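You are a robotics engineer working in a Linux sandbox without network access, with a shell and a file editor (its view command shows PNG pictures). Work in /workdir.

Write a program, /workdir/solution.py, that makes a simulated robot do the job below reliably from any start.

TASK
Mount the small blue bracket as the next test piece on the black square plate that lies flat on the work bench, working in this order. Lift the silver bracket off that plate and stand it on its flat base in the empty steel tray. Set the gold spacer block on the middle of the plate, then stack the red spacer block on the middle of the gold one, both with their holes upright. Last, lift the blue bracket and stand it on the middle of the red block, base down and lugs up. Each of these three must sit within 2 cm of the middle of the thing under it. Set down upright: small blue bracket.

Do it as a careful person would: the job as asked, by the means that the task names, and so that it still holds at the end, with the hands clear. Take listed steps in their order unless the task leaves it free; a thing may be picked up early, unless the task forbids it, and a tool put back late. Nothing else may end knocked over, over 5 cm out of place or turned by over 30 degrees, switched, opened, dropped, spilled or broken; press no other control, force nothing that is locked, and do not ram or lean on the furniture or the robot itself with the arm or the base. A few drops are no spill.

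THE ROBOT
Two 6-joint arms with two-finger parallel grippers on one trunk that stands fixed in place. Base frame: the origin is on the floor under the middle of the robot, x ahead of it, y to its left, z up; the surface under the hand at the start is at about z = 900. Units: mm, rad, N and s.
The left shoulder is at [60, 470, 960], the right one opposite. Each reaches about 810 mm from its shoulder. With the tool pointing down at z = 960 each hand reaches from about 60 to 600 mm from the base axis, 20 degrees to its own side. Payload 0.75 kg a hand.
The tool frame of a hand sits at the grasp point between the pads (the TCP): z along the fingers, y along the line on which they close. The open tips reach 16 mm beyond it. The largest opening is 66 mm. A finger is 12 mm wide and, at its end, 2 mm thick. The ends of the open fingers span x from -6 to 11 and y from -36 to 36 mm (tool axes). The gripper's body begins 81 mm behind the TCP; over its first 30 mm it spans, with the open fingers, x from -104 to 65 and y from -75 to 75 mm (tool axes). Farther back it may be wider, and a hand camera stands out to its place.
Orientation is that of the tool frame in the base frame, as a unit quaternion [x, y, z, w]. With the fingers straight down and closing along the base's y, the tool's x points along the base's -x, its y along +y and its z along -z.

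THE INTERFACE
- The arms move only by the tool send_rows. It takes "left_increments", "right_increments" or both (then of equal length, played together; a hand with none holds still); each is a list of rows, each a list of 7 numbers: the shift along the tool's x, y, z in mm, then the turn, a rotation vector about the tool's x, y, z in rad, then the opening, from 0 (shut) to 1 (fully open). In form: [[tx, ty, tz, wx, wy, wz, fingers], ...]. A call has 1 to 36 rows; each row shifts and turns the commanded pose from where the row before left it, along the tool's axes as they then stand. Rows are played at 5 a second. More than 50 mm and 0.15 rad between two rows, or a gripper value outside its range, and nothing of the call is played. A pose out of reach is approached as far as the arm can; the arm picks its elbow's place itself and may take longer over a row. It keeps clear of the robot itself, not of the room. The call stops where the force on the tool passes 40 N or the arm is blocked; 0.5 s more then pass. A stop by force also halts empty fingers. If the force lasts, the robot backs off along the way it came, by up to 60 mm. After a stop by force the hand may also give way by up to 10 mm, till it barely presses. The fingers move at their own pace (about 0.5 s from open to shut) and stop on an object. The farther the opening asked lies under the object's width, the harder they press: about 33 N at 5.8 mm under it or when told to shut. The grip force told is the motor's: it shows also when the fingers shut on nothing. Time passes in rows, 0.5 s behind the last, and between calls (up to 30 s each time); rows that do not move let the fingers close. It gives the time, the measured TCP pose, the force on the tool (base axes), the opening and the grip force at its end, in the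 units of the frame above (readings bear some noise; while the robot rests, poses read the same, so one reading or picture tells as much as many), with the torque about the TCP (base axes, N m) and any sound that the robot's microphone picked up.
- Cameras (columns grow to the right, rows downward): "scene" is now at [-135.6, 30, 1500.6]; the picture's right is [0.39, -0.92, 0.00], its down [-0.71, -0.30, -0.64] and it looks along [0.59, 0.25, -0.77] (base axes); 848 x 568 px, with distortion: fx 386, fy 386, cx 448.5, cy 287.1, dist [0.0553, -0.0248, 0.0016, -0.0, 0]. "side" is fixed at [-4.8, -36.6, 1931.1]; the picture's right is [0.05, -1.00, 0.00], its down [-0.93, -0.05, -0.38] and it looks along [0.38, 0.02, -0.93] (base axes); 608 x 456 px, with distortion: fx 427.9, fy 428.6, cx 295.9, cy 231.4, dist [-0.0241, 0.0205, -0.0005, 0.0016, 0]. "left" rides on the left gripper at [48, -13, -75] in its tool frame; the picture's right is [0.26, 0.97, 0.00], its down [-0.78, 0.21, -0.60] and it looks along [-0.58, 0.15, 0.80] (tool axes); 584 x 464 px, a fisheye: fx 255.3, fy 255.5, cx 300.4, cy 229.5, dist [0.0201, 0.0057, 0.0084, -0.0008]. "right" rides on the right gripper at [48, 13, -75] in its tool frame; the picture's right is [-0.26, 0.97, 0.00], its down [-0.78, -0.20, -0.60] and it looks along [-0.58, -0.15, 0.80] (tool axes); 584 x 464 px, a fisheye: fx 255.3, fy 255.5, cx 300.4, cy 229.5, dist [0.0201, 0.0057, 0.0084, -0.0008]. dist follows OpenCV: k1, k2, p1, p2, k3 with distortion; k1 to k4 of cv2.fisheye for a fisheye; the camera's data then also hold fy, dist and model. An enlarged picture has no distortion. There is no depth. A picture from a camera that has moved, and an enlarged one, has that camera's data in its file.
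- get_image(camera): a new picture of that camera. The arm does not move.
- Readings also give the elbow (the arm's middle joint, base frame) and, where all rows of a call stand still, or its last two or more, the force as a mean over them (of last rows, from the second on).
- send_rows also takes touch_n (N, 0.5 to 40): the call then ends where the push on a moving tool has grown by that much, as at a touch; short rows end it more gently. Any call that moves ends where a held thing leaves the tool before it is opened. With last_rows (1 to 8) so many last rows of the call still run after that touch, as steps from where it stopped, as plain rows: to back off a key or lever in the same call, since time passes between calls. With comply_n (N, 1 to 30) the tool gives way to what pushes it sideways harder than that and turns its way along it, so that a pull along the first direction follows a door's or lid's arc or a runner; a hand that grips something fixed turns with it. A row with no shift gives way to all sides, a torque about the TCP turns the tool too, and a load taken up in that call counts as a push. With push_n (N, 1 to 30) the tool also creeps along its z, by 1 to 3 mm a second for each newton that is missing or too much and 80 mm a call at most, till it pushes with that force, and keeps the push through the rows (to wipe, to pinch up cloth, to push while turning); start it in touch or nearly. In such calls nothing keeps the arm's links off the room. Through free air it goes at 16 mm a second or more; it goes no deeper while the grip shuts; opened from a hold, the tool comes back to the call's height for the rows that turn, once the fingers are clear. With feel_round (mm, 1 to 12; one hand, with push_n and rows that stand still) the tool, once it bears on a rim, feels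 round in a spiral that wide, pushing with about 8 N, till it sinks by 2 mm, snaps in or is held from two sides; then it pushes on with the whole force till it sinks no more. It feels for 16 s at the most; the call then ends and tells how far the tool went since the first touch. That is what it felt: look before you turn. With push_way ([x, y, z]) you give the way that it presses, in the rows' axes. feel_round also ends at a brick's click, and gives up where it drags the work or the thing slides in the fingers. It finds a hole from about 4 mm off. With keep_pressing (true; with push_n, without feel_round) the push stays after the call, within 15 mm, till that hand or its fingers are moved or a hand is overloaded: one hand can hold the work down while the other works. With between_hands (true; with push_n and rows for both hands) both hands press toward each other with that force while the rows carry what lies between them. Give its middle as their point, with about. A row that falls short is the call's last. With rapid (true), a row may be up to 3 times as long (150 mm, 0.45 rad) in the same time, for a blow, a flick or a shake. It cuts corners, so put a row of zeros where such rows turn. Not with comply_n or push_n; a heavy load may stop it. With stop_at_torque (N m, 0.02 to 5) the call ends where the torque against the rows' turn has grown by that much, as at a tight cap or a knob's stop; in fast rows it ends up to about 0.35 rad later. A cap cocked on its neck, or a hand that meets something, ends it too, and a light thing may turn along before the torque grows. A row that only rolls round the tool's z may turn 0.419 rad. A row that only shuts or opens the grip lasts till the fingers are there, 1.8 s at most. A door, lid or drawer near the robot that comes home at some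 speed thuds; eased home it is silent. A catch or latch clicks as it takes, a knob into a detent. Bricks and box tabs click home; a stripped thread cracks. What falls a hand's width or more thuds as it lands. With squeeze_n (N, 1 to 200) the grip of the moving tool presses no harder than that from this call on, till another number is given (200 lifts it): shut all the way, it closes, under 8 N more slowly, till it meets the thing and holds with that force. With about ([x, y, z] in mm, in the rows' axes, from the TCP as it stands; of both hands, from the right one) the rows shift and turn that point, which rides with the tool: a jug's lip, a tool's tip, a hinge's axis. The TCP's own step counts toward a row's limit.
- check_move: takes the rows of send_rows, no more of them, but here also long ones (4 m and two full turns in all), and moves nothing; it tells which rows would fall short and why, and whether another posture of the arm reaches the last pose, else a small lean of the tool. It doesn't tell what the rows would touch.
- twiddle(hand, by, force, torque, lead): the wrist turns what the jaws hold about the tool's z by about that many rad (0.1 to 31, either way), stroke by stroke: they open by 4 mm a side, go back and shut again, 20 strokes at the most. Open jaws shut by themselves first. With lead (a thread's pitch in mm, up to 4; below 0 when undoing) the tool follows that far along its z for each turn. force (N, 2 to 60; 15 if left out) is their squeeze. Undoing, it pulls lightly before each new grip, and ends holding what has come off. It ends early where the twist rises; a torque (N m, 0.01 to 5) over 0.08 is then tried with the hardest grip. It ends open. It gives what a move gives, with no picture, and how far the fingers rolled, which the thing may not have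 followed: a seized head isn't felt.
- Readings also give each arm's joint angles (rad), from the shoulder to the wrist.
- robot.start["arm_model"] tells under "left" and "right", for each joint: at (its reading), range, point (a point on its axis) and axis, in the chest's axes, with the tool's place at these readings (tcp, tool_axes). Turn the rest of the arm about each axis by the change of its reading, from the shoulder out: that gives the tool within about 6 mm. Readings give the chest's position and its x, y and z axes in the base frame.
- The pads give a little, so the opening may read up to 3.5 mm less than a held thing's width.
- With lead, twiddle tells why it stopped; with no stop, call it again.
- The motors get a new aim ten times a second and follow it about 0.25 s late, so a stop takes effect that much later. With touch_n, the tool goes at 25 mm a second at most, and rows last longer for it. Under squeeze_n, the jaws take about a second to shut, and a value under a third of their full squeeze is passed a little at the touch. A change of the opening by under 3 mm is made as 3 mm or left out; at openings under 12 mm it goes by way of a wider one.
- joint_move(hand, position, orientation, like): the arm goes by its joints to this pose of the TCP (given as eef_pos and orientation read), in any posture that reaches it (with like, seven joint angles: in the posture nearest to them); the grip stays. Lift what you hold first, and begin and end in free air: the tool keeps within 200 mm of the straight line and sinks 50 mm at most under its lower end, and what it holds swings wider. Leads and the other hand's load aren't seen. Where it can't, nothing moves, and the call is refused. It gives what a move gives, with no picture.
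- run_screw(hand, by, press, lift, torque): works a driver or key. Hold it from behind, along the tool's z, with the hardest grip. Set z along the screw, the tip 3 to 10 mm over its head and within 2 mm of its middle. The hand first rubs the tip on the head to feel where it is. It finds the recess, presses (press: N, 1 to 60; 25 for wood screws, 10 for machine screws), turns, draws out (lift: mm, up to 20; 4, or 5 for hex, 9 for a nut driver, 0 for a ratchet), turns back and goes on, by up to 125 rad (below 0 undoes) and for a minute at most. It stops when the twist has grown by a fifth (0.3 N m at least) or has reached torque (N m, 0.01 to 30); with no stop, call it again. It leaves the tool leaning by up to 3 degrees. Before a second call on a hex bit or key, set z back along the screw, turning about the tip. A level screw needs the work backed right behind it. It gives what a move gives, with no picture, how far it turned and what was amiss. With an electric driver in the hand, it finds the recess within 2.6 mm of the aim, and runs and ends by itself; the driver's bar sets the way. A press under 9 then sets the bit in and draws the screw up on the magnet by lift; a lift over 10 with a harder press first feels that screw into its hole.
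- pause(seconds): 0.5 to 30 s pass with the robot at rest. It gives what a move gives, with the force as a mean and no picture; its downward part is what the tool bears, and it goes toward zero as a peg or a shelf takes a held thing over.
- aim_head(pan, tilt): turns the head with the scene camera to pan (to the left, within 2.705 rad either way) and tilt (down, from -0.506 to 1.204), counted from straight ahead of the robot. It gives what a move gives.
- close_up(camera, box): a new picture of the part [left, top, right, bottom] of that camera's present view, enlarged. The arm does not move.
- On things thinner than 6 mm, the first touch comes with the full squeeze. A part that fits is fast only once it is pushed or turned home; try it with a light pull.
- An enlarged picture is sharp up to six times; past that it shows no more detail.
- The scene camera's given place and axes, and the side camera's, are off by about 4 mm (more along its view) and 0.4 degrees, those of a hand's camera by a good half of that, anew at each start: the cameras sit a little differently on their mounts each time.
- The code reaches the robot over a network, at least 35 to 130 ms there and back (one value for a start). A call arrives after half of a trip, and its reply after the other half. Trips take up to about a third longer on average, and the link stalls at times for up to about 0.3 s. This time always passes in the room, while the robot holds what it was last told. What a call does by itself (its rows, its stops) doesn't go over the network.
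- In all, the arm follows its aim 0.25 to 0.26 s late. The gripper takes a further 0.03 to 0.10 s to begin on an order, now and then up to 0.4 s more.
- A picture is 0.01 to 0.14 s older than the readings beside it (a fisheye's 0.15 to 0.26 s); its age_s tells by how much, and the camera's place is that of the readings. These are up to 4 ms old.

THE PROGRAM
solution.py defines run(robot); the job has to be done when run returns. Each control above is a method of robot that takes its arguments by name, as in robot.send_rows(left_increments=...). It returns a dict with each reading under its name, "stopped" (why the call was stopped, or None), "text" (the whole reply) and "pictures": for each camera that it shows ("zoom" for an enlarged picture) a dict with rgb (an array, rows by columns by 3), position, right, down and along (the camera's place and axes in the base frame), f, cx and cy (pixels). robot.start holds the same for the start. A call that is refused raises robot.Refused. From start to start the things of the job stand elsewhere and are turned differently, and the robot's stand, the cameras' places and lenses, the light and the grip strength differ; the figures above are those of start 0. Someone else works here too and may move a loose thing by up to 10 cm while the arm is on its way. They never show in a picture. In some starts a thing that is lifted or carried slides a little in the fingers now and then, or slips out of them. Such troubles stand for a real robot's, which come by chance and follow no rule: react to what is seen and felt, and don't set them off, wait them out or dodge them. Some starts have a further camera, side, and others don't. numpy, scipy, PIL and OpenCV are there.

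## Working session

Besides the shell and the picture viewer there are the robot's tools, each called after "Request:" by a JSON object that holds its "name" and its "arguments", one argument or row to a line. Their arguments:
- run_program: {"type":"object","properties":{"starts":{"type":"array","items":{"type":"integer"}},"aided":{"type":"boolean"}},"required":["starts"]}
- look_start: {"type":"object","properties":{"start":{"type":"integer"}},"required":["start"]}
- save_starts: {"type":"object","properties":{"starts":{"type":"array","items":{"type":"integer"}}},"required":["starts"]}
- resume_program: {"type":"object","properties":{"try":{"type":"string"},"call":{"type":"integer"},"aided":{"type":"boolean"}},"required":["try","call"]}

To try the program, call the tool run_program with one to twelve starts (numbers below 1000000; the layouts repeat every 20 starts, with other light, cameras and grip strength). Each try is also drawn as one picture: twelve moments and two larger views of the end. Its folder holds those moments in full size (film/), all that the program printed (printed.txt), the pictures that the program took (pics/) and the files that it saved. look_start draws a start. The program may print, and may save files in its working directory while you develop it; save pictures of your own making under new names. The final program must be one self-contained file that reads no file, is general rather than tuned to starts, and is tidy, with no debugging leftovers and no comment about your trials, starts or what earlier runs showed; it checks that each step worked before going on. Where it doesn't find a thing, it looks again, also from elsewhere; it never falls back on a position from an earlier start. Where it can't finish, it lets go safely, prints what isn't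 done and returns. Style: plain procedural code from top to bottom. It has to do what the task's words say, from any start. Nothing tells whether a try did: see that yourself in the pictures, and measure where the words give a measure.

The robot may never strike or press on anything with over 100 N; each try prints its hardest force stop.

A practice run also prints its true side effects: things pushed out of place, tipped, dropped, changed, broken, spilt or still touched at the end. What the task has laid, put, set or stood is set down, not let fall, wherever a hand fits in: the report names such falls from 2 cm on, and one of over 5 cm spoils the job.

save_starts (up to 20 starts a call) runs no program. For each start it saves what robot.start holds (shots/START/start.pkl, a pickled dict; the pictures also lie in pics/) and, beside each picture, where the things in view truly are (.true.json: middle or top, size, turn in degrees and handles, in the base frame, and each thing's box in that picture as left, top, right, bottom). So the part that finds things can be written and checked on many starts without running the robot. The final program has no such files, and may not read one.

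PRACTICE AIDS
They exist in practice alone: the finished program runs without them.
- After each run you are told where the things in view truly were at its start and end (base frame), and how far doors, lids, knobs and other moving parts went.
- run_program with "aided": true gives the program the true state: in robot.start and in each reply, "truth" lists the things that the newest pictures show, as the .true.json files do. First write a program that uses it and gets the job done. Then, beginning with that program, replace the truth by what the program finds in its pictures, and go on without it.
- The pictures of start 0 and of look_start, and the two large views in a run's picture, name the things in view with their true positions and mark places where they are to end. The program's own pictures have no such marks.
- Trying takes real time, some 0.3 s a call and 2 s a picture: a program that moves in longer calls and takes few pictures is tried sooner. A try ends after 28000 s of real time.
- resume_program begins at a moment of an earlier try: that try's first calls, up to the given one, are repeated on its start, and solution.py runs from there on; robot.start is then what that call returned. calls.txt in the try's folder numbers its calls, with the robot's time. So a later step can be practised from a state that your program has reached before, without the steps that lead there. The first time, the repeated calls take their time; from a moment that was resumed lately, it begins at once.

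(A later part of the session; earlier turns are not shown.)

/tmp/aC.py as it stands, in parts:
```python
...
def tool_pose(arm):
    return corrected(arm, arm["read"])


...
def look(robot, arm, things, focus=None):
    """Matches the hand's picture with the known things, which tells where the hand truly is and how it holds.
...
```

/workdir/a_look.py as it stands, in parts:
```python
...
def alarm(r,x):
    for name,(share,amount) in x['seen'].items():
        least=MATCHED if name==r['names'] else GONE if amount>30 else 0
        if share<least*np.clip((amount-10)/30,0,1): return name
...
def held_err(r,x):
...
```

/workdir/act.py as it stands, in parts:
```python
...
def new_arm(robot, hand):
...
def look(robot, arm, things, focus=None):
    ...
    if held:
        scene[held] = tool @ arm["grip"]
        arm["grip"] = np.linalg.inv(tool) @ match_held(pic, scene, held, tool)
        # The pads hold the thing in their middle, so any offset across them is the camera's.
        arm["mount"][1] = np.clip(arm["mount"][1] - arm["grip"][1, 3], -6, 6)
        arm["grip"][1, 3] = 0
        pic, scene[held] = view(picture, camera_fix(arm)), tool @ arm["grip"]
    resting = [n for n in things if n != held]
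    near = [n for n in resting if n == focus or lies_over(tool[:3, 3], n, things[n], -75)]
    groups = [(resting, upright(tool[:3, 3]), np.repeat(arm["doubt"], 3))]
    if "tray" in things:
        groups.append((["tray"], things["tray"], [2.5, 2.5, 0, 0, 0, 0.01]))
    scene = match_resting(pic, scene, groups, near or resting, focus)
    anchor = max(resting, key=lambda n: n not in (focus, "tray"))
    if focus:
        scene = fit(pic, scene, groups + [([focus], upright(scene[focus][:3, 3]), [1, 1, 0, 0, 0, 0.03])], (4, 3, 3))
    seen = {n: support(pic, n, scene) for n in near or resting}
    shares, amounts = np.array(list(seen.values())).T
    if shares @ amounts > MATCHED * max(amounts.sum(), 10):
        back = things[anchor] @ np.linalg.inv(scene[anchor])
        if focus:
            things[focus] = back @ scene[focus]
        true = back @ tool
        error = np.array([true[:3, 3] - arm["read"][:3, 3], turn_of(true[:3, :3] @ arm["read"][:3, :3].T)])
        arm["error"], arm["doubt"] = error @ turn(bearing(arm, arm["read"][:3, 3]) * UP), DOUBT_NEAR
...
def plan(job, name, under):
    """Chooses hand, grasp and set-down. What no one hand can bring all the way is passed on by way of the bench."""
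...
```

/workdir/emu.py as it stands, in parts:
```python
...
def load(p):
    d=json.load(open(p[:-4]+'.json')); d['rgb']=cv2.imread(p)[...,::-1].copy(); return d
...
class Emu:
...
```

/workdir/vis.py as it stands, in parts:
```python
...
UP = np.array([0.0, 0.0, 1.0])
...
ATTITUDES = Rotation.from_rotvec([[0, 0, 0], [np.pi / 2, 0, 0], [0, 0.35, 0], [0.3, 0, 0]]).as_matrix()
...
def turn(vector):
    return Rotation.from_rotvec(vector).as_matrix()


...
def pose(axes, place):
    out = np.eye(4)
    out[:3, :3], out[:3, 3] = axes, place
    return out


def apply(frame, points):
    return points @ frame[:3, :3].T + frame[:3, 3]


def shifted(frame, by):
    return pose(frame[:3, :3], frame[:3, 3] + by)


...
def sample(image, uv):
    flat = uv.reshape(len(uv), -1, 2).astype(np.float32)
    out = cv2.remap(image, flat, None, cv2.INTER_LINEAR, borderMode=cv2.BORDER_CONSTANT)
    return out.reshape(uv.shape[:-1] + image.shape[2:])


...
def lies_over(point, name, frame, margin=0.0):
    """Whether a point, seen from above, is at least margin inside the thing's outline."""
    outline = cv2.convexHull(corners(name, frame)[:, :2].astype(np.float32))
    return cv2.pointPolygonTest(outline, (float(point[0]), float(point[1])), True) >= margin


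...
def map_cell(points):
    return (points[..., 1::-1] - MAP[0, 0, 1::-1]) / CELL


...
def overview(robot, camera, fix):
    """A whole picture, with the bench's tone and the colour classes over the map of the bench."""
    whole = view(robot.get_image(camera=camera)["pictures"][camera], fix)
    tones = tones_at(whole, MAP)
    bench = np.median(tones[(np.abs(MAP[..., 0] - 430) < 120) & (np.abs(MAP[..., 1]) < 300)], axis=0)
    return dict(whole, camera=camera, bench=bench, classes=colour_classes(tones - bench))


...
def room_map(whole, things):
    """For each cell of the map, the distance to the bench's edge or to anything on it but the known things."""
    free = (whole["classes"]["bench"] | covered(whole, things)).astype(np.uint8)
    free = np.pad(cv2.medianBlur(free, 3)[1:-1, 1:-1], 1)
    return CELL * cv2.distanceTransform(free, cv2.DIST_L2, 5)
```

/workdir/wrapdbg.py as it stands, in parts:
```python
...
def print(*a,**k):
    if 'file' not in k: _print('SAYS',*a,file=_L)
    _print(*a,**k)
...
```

View /workdir/tmp.png

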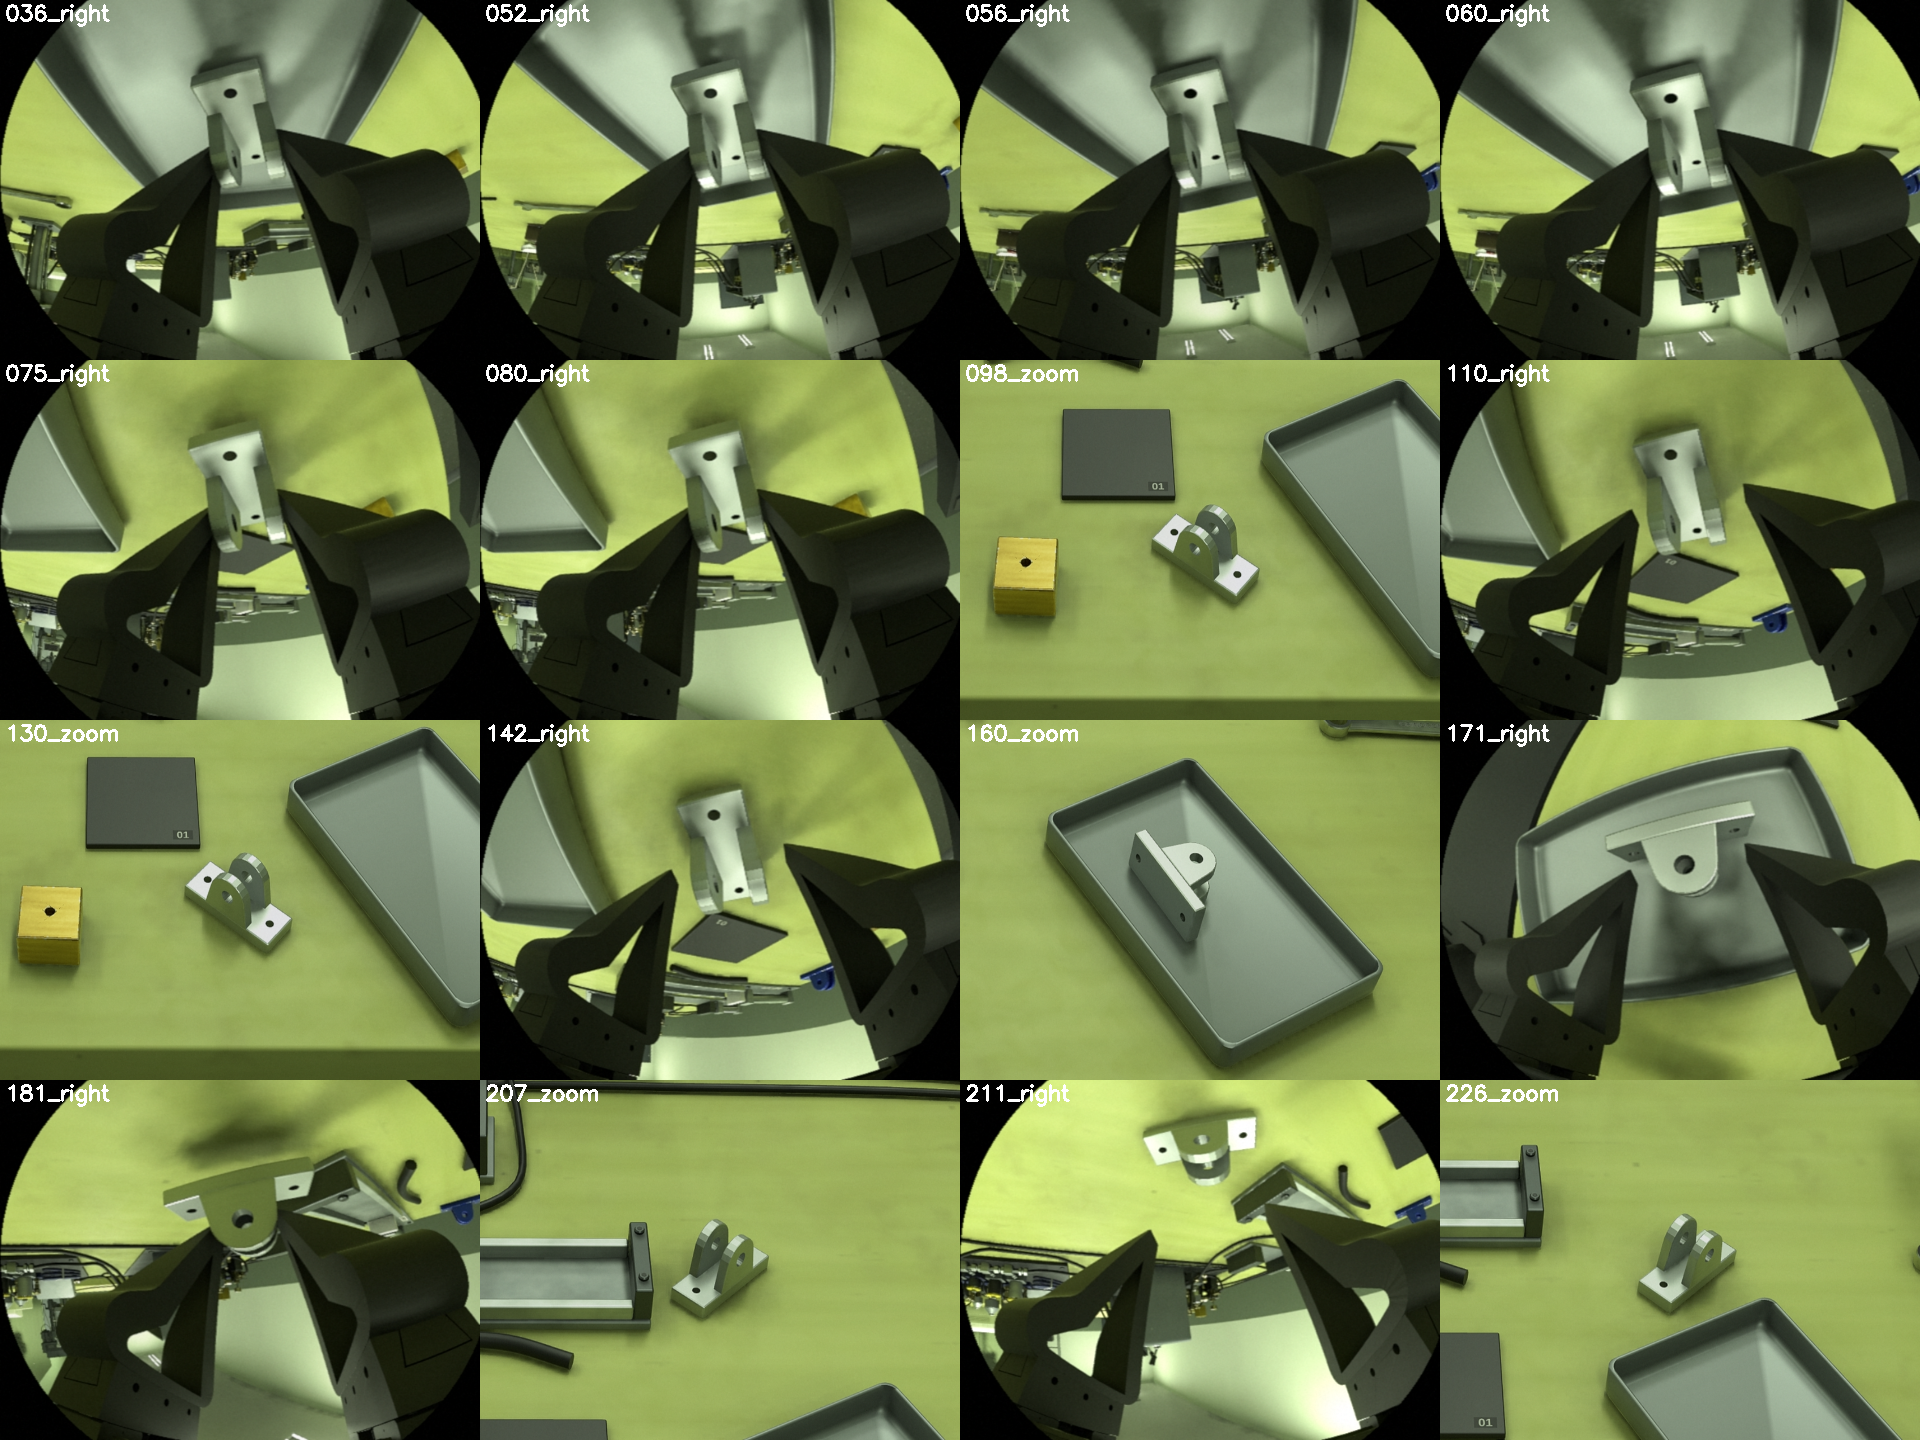

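```bash
cd /workdir && sleep 100; python3 a_look.py C | tail -5; cat > t_seq.py <<'EOF'
import sys,pickle,copy,time,os
os.environ['OMP_NUM_THREADS']='1'; os.environ['OPENBLAS_NUM_THREADS']='1'
from emu import load
import cv2; cv2.setNumThreads(1)
exec(open(sys.argv[1]).read()+open(sys.argv[2]).read())
B=pickle.load(open('bench.pkl','rb'))
class One:
    def __init__(s,p): s.p=load(p)
    def get_image(s,camera): return dict(pictures={camera:s.p})
_sup=support; S={}
def support(pic,n,th): S['l']=(pic,th); return _sup(pic,n,th)
out={}; prev=None
for i,r in enumerate(B):
    if len(r['things'])<6 or r['run'][5:8] in ('008','009','014','015','016','017'): continue
    arm,th=copy.deepcopy(r['arm']),copy.deepcopy(r['things'])
    if prev and prev[0]==i-1 and (B[i-1]['run'],B[i-1]['names'],B[i-1]['arm']['held'])==(r['run'],r['names'],r['arm']['held']) and r['n']-B[i-1]['n']<6:
        for k in ('error','doubt','mount','grip'): arm[k]=copy.deepcopy(prev[1][k])
        th=copy.deepcopy(prev[2])
    seen=look(One(r['png']),arm,th,r['names']); pic,sc=S['l']
    out[i]=dict(seen=seen,all={n:_sup(pic,n,sc) for n in th},tool=tool_pose(arm),things=th,grip=arm['grip'],error=arm['error'])
    prev=(i,arm,th)
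pickle.dump(out,open(f'seq_{sys.argv[3]}.pkl','wb'))
EOF
time (python3 t_seq.py v/vis_old20.py v/act_old20.py base & python3 t_seq.py /tmp/vC.py /tmp/aC.py C; wait)
```

```text
bench*  n  55 alarm  0 bad  6 unmatched  2 total 176.3 xy 0.00 z 1.24+-2.96 dt 3.44 dr 0.82 cpu 0.41
held    n 143 alarm  0 bad  2 unmatched  0 total 166.9 xy 1.27 z 0.46+-0.69 dt 0.24 dr 0.17 cpu 0.42
held*   n 143 alarm  0 bad  8 unmatched  0 total 166.4 xy 1.51 z 0.40+-1.13 dt 0.97 dr 0.65 cpu 0.42
tray    n  49 alarm  0 bad  0 unmatched  0 total 132.1 xy 1.54 z 0.26+-0.87 dt 4.21 dr 0.62 cpu 0.42
tray*   n  49 alarm  0 bad  7 unmatched  0 total 131.4 xy 2.97 z 0.45+-1.88 dt 4.78 dr 1.07 cpu 0.42
real	6m15.402s
user	10m21.727s
sys	0m6.416s
```

```bash
cd /workdir && cat > a_seq.py <<'EOF'
from a_look import *
for tag in sys.argv[1:]:
    R=pickle.load(open(f'seq_{tag}.pkl','rb')); st=collections.defaultdict(list); al=[]
    for i,x in R.items():
        r=B[i]; a=alarm(r,x)
        if a: al.append((i,r['run'][5:],r['n'],r['names'],a,'%.2f/%.0f'%x['seen'][a]))
        kind=('tray' if r['names']=='tray' else 'held' if r['arm']['held'] and r['names'] else 'bench' if r['arm']['held'] else 'take')
        e=held_err(r,x); f=x['seen'].get(r['names'],(np.nan,0))
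        st[kind].append((np.nan if e is None else np.linalg.norm(e[:2]),np.nan if e is None else e[2],f[0] if f[1]>20 else np.nan))
    print(tag,len(R),'alarms',len(al))
    for a in al: print('   ',*a)
    import warnings; warnings.simplefilter('ignore')
    for k,a in sorted(st.items()):
        a=np.array(a); print(f"  {k:6s} n {len(a)} xy {np.nanmean(a[:,0]):.2f} max {np.nanmax(a[:,0]):.1f} z {np.nanmean(a[:,1]):.2f}+-{np.nanstd(a[:,1]):.2f} range {np.nanmin(a[:,1]):.1f}..{np.nanmax(a[:,1]):.1f} focus share {np.nanmean(a[:,2]):.2f} <0.55: {(a[:,2]<.55).sum()}")
EOF
python3 a_seq.py base C; python3 a_look.py C | tail -5
```

```text
base 1516 alarms 14
    365 010_start15 78 tray tray 0.03/14
    447 011_start15 48 gold gold 0.19/72
    489 011_start16 80 red red 0.03/74
    544 011_start18 148 blue blue 0.10/134
    627 012_start21 49 gold gold 0.01/73
    669 012_start22 47 gold gold 0.34/72
    894 012_start27 139 blue blue 0.07/126
    987 012_start29 49 gold gold 0.01/71
    1157 013_start9 47 blue blue 0.27/172
    1737 018_start33 36 tray tray 0.02/28
    1746 018_start33 82 tray tray 0.06/19
    1890 018_start35 38 tray tray 0.01/18
    1912 018_start35 142 red red 0.04/70
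    2162 022_start3011 69 gold gold 0.03/72
  bench  n 92 xy 0.00 max 0.0 z 1.67+-5.53 range -17.2..15.5 focus share nan <0.55: 0
  held   n 303 xy 1.05 max 4.4 z 0.61+-0.68 range -0.9..4.7 focus share 0.79 <0.55: 6
  take   n 1017 xy nan max nan z nan+-nan range nan..nan focus share 0.77 <0.55: 15
  tray   n 104 xy 2.41 max 10.6 z 3.87+-3.80 range -1.2..22.5 focus share 0.84 <0.55: 1
C 1516 alarms 14
    365 010_start15 78 tray tray 0.02/14
    447 011_start15 48 gold gold 0.19/72
    489 011_start16 80 red red 0.03/74
    544 011_start18 148 blue blue 0.10/134
    627 012_start21 49 gold gold 0.01/72
    669 012_start22 47 gold gold 0.35/72
    894 012_start27 139 blue blue 0.07/126
    987 012_start29 49 gold gold 0.01/71
    1157 013_start9 47 blue blue 0.28/173
    1737 018_start33 36 tray tray 0.01/27
    1746 018_start33 82 tray tray 0.05/19
    1890 018_start35 38 tray tray 0.01/18
    1912 018_start35 142 red red 0.05/70
    2162 022_start3011 69 gold gold 0.03/72
  bench  n 92 xy 0.00 max 0.0 z 1.61+-5.36 range -17.2..15.5 focus share nan <0.55: 0
  held   n 303 xy 1.05 max 4.3 z 0.60+-0.68 range -1.0..4.8 focus share 0.79 <0.55: 7
  take   n 1017 xy nan max nan z nan+-nan range nan..nan focus share 0.77 <0.55: 13
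  tray   n 104 xy 1.33 max 6.3 z 0.25+-0.70 range -1.5..4.3 focus share 0.80 <0.55: 3
bench   n  55 alarm  0 bad  6 unmatched  1 total 175.8 xy 0.00 z 1.06+-2.82 dt 0.95 dr 0.17 cpu 0.43
held    n 143 alarm  0 bad  2 unmatched  0 total 166.9 xy 1.27 z 0.46+-0.69 dt 0.24 dr 0.17 cpu 0.43
take    n 303 alarm  1 bad  4 unmatched  0 total 260.3 xy nan z nan+-nan dt 0.39 dr 0.14 cpu 0.30
tray    n  49 alarm  0 bad  0 unmatched  0 total 132.1 xy 1.54 z 0.26+-0.87 dt 4.21 dr 0.62 cpu 0.43
```

```bash
cd /workdir && cat > /tmp/b.py <<'EOF'
import sys; sys.path.insert(0,'/workdir')
from a_look import *
R=pickle.load(open('seq_C.pkl','rb'))
for i,x in R.items():
    r=B[i]
    if r['names'] or not r['arm']['held']: continue
    e=held_err(r,x)
    if r['arm']['doubt'][0]>3 and (B[i-1]['names'] or not B[i-1]['arm']['held'] or r['n']-B[i-1]['n']>5):
        p=held_err(r,dict(x,tool=tool_pose(r['arm'])))
        d={n[:2]:'%.2f/%.0f@%.0f'%(*s,np.linalg.norm((x['things'][n]-x['tool'])[:2,3])) for n,s in x['all'].items() if s[1] and n!=r['arm']['held']}
        print('\n',i,r['run'][5:],r['arm']['doubt'][0],d,'prior',p is not None and round(p[2],1),'->',end=' ')
    print(e is not None and round(e[2],1),end=' ')
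EOF
python3 /tmp/b.py
```

```text
 315 010_start14 7.0 {'tr': '0.80/12@171', 'pl': '0.96/22@167', 'go': '0.76/11@81'} prior 0.7 -> -0.5 -0.4 0.0 
 366 010_start15 12.0 {'pl': '0.94/29@137', 'go': '0.82/74@83', 'bl': '0.67/166@215'} prior 2.5 -> 0.7 1.6 0.6 
 516 011_start18 7.0 {'tr': '0.82/36@222', 'pl': '0.96/43@148'} prior -0.4 -> 0.2 0.9 0.7 
 649 012_start21 7.0 {'pl': '0.36/10@195', 'tr': '0.77/50@372', 'si': '0.46/153@370'} prior -0.5 -> 3.7 3.9 3.3 
 688 012_start22 7.0 {'pl': '0.93/72@167', 'tr': '0.83/16@327', 'go': '0.77/70@168'} prior 1.6 -> 1.6 2.4 1.8 
 736 012_start23 7.0 {'pl': '0.84/18@163', 'tr': '0.76/24@348', 'go': '0.63/10@163', 're': '0.87/26@163', 'si': '0.55/114@350'} prior -4.2 -> 0.9 1.2 1.4 
 808 012_start25 7.0 {'tr': '0.85/42@366', 'si': '0.54/125@367'} prior 2.5 -> 7.7 7.7 7.4 
 824 012_start26 7.0 {'tr': '0.78/18@163', 'pl': '0.93/37@147', 'go': '0.62/22@75'} prior -0.5 -> -1.3 -1.1 -1.2 
 912 012_start27 12.0 {'pl': '0.95/59@106', 'go': '0.71/58@107', 're': '0.82/53@108'} prior 0.7 -> 0.6 0.0 0.8 
 921 012_start27 12.0 {'pl': '0.93/46@158', 'go': '0.70/39@159', 're': '0.89/31@160'} prior 1.2 -> 1.6 1.8 1.4 
 966 012_start28 7.0 {'tr': '0.86/42@301', 'si': '0.59/148@303'} prior 1.2 -> 1.4 1.3 1.2 
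 1017 013_start3 7.0 {} prior -5.5 -> -5.5 
 1023 013_start3 7.0 {} prior -7.0 -> -7.0 
 1045 013_start3 7.0 {'bl': '0.26/6@205'} prior -0.5 -> -0.5 -0.2 -0.3 
 1053 013_start3 7.0 {'pl': '0.91/34@193', 'bl': '0.61/25@91', 'go': '0.75/35@193'} prior 0.1 -> -2.4 -2.4 -1.7 
 1069 013_start3 7.0 {} prior -5.9 -> -5.9 -5.8 -5.8 
 1077 013_start3 7.0 {'tr': '0.90/57@385', 'si': '0.51/164@387'} prior -2.8 -> -0.3 0.3 -0.1 
 1093 013_start6 7.0 {'tr': '0.28/32@151', 'pl': '0.61/32@190', 'go': '0.52/78@107', 'si': '0.54/47@191', 'bl': '0.58/155@305'} prior -4.3 -> -4.3 
 1099 013_start6 7.0 {'pl': '0.91/13@172', 'go': '0.80/74@117', 're': '0.76/18@227', 'si': '0.44/6@172'} prior -1.5 -> 1.2 
 1127 013_start6 7.0 {'bl': '0.63/162@115'} prior 8.6 -> 1.5 0.5 1.2 
 1156 013_start9 7.0 {'pl': '0.09/10@261', 'go': '0.44/47@187'} prior -17.2 -> -17.2 
 1179 013_start9 7.0 {'pl': '0.15/18@220', 'tr': '0.78/39@148', 'si': '0.58/156@150'} prior -0.4 -> 7.5 7.2 6.6 
 1620 018_start30 12.0 {'pl': '0.90/27@200', 'go': '0.31/30@199'} prior 10.5 -> 8.8 8.8 8.4 
 1738 018_start33 12.0 {'pl': '0.93/41@107', 'tr': '0.55/26@176', 'go': '0.83/27@122'} prior 2.7 -> 1.6 1.1 0.9 
 1750 018_start33 12.0 {'tr': '0.65/30@193', 'go': '0.78/50@156'} prior 21.5 -> 0.2 -0.6 0.1 
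 1774 018_start33 7.0 {'bl': '0.67/141@123'} prior 0.9 -> 1.1 0.5 0.4 
 1800 018_start33 12.0 {} prior 7.1 -> 7.1 7.6 7.1 
 1808 018_start33 7.0 {'tr': '0.73/37@619', 'si': '0.32/84@624'} prior -3.9 -> -10.1 -9.9 -10.4 
 1824 018_start34 7.0 {'tr': '0.55/10@165', 'pl': '0.91/19@158'} prior 0.7 -> 2.1 3.1 2.6 
 1858 018_start34 12.0 {} prior 15.0 -> 15.0 14.6 15.5 
 1861 018_start34 12.0 {} prior 12.4 -> 12.4 14.1 14.0 
 1891 018_start35 12.0 {'pl': '0.93/61@132', 'go': '0.81/47@89', 'bl': '0.68/168@206'} prior 5.4 -> 1.7 0.6 0.8 
 2057 019_start38 7.0 {'tr': '0.82/36@222', 'pl': '0.94/45@147'} prior 0.2 -> 2.1 1.8 1.7 
 2197 022_start3014 7.0 {'tr': '0.90/9@173', 'pl': '0.95/43@167', 'go': '0.88/15@82'} prior 0.6 -> 0.5 1.3 2.1 
```

```bash
cd /workdir && python3 - <<'EOF'
def sub(path, old, new):
    s = open(path).read()
    assert s.count(old) == 1, (path, old, s.count(old))
    open(path, "w").write(s.replace(old, new))
sub("act.py", '''    near = [n for n in resting if n == focus or lies_over(tool[:3, 3], n, things[n], -75)]
''', '''    near, farther = ([n for n in resting if n == focus or lies_over(tool[:3, 3], n, things[n], -gap)]
                     for gap in (75, 190))
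    if not farther:
        return {}
''')
sub("act.py", "groups, near or resting, focus)", "groups, near or farther, focus)")
sub("act.py", "for n in near or resting}", "for n in near or farther}")
EOF
sed -n '/^def look/,/^def confirm/p' act.py
cat > t_side.py <<'EOF'
import sys,pickle,types,glob,collections
from emu import *
exec(open('vis.py').read()+open('act.py').read())
C=[c for c in pickle.load(open('headcases.pkl','rb')) if c[1]==0][:20]
start=pickle.load(open("shots/0/start.pkl","rb")); robot=types.SimpleNamespace(start=start)
rng=np.random.default_rng(0); st=collections.Counter()
for run_,k,w,z,t,d in C:
    th0={n:pose(turn(np.radians(v[1])*UP),v[0]) for n,v in d.items()}
    head=overview(Emu(w,z),'scene',np.eye(4)); room=room_map(head,th0)
    for case in ('silver tray','silver bench','blue bench'):
        for _ in range(4):
            name,where=case.split(); th=dict(th0)
            if name=='blue':
                th['silver']=shifted(th['tray'],12*UP); th['gold']=shifted(th['plate'],15*UP); th['red']=shifted(th['plate'],40*UP)
            while True:
                if where=='tray': p=apply(th['tray'],np.r_[rng.uniform(-55,55),rng.uniform(-20,20),7]); break
                a,b=(th0['silver'],th0['tray']) if name=='silver' else (th0['blue'],th0['plate'])
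                p=a[:3,3]+(b-a)[:3,3]*rng.uniform()+rng.normal(size=3)*30; p[2]=914
                if not any(lies_over(p,n,f,-36) for n,f in th.items() if n!=name) and sample(room,map_cell(p[None]))[0]>35: break
            yaw=rng.uniform(-np.pi,np.pi); th[name]=pose(turn(yaw*UP)@ATTITUDES[1],p)
            job=dict(things=th,arms={h:new_arm(robot,h) for h in ('left','right')},setbacks=0,room=room)
            try: plan(job,name,None); ok=True
            except Trouble: ok=False
            st[case,ok]+=1
print(sorted(st.items()))
EOF
time python3 t_side.py
```

```text
def look(robot, arm, things, focus=None):
    """Matches the hand's picture with the known things, which tells where the hand truly is and how it holds.

    Gives the support of each thing that is near."""
    picture = robot.get_image(camera=arm["hand"])["pictures"][arm["hand"]]
    pic, tool, held = view(picture, camera_fix(arm)), tool_pose(arm), arm["held"]
    pad = np.array([0, arm["width"] / 2, 0])
    scene = dict(things, finger1=tool @ upright(pad), finger2=tool @ upright(-pad))
    if held:
        scene[held] = tool @ arm["grip"]
        arm["grip"] = np.linalg.inv(tool) @ match_held(pic, scene, held, tool)
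        # The pads hold the thing in their middle, so any offset across them is the camera's.
        arm["mount"][1] = np.clip(arm["mount"][1] - arm["grip"][1, 3], -6, 6)
        arm["grip"][1, 3] = 0
        pic, scene[held] = view(picture, camera_fix(arm)), tool @ arm["grip"]
    resting = [n for n in things if n != held]
    near, farther = ([n for n in resting if n == focus or lies_over(tool[:3, 3], n, things[n], -gap)]
                     for gap in (75, 190))
    if not farther:
        return {}
    groups = [(resting, upright(tool[:3, 3]), np.repeat(arm["doubt"], 3))]
    if "tray" in things:
        groups.append((["tray"], things["tray"], [2.5, 2.5, 0, 0, 0, 0.01]))
    scene = match_resting(pic, scene, groups, near or farther, focus)
    anchor = max(resting, key=lambda n: n not in (focus, "tray"))
    if focus:
        scene = fit(pic, scene, groups + [([focus], upright(scene[focus][:3, 3]), [1, 1, 0, 0, 0, 0.03])], (4, 3, 3))
    seen = {n: support(pic, n, scene) for n in near or farther}
    shares, amounts = np.array(list(seen.values())).T
    if shares @ amounts > MATCHED * max(amounts.sum(), 10):
        back = things[anchor] @ np.linalg.inv(scene[anchor])
        if focus:
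            things[focus] = back @ scene[focus]
        true = back @ tool
        error = np.array([true[:3, 3] - arm["read"][:3, 3], turn_of(true[:3, :3] @ arm["read"][:3, :3].T)])
        arm["error"], arm["doubt"] = error @ turn(bearing(arm, arm["read"][:3, 3]) * UP), DOUBT_NEAR
    return {n: seen[n] for n in near}


def match_resting(pic, scene, world, near, focus):
    """Moves all resting things as one until they lie on the picture."""
    resting, _, doubt = world[0]
    trials = [scene]
    edges = [np.concatenate(part) for part in zip(*[seen_edges(pic, n, scene) for n in near])]
    if doubt[0] > DOUBT_NEAR[0] and len(edges[0]) > 15:
        maps, span = edge_maps(pic, 3, tones_for(pic, focus, scene)), np.linspace(-2.5, 2.5, 21)
        shifts = grid(span, span, span[2::4])
        scores = shift_scores(pic, maps, [e[::1 + len(e) // 150] for e in edges], doubt[0] * shifts)
        best = doubt[0] * shifts[(scores - 0.01 * (shifts ** 2).sum(1)).argmax()]
        trials.append(fit(pic, {**scene, **{n: shifted(scene[n], best) for n in resting}}, world, (8, 6, 4, 4), near))
    trials = [fit(pic, trial, world, (10, 8, 6, 4, 3, 3)) for trial in trials]
    return max(trials, key=lambda trial: sum(np.prod(support(pic, n, trial)) for n in resting))


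def match_held(pic, scene, name, tool):
    """Finds how the thing sits between the pads; it can slide along them and swing about them."""
    shifts = grid(np.arange(-16, 17, 2.0), [-2, 0, 2], np.arange(-16, 17, 2.0)) @ tool[:3, :3].T
    maps, trials = edge_maps(pic, 3), []
    for swing in np.arange(-0.4, 0.41, 0.1):
        frame = pose(turn(swing * tool[:3, 1]) @ scene[name][:3, :3], scene[name][:3, 3])
        scores = shift_scores(pic, maps, [e[::2] for e in seen_edges(pic, name, {**scene, name: frame})], shifts)
        trials.append((scores.max(), shifted(frame, shifts[scores.argmax()])))
    frames = [scene[name]] + [f for _, f in sorted(trials, key=lambda t: -t[0])[:2]]
    fits = [fit(pic, {**scene, name: f}, [([name], pose(tool[:3, :3], f[:3, 3]), [3, 2, 3, 0.015, 0.08, 0.015])],
                (10, 8, 6, 4, 4, 3)) for f in frames]
    shares = np.array([support(pic, name, f)[0] for f in fits])
    return fits[(shares + [0.04, 0, 0]).argmax()][name]


def confirm(robot, job, arm, focus):
[(('blue bench', False), 39), (('blue bench', True), 41), (('silver bench', False), 27), (('silver bench', True), 53), (('silver tray', False), 10), (('silver tray', True), 70)]
real	0m30.165s
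user	0m30.089s
sys	0m0.260s
```

```bash
cd /workdir && ls && cat build.sh && wc -l vis.py act.py && awk 'length>120' vis.py act.py | head
```

```text
a_look.py
a_seq.py
act.py
an1.py
an10.py
an11.py
an2.py
an3.py
an4.py
an5.py
an6.py
an7.py
an8.py
an9.py
bench.pkl
build.sh
core.py
dbg.py
emu.py
geo0.py
geo1.py
harness.py
harness2.py
harness3.py
headcases.pkl
lg.py
m.py
mkbench.py
mont.py
o.jpg
o0.txt
o1.txt
pics
ref.pkl
replay.py
res_A_0.pkl
res_B_0.pkl
res_B_1.pkl
res_C_0.pkl
res_D_0.pkl
res_base_0.pkl
runs
seq_C.pkl
seq_base.pkl
shots
solution.py
st.py
start0
t_all.py
t_amt.py
t_cls.py
t_empty.py
t_emu.py
t_head.py
t_loo.py
t_look.py
t_one.py
t_out.py
t_plan.py
t_rank.py
t_rep.py
t_rep2.py
t_replay.py
t_seq.py
t_side.py
t_survey.py
t_tray.py
tab.py
tmp.png
v
v_look.py
vis.py
wrapdbg.py
#!/bin/bash
cd /workdir; cat vis.py act.py > core.py
if [ "$1" = final ]; then cp core.py solution.py; else (cat core.py; echo; grep -v '^from vis' dbg.py; cat wrapdbg.py) > solution.py; fi
  572 vis.py
  648 act.py
 1220 total
```

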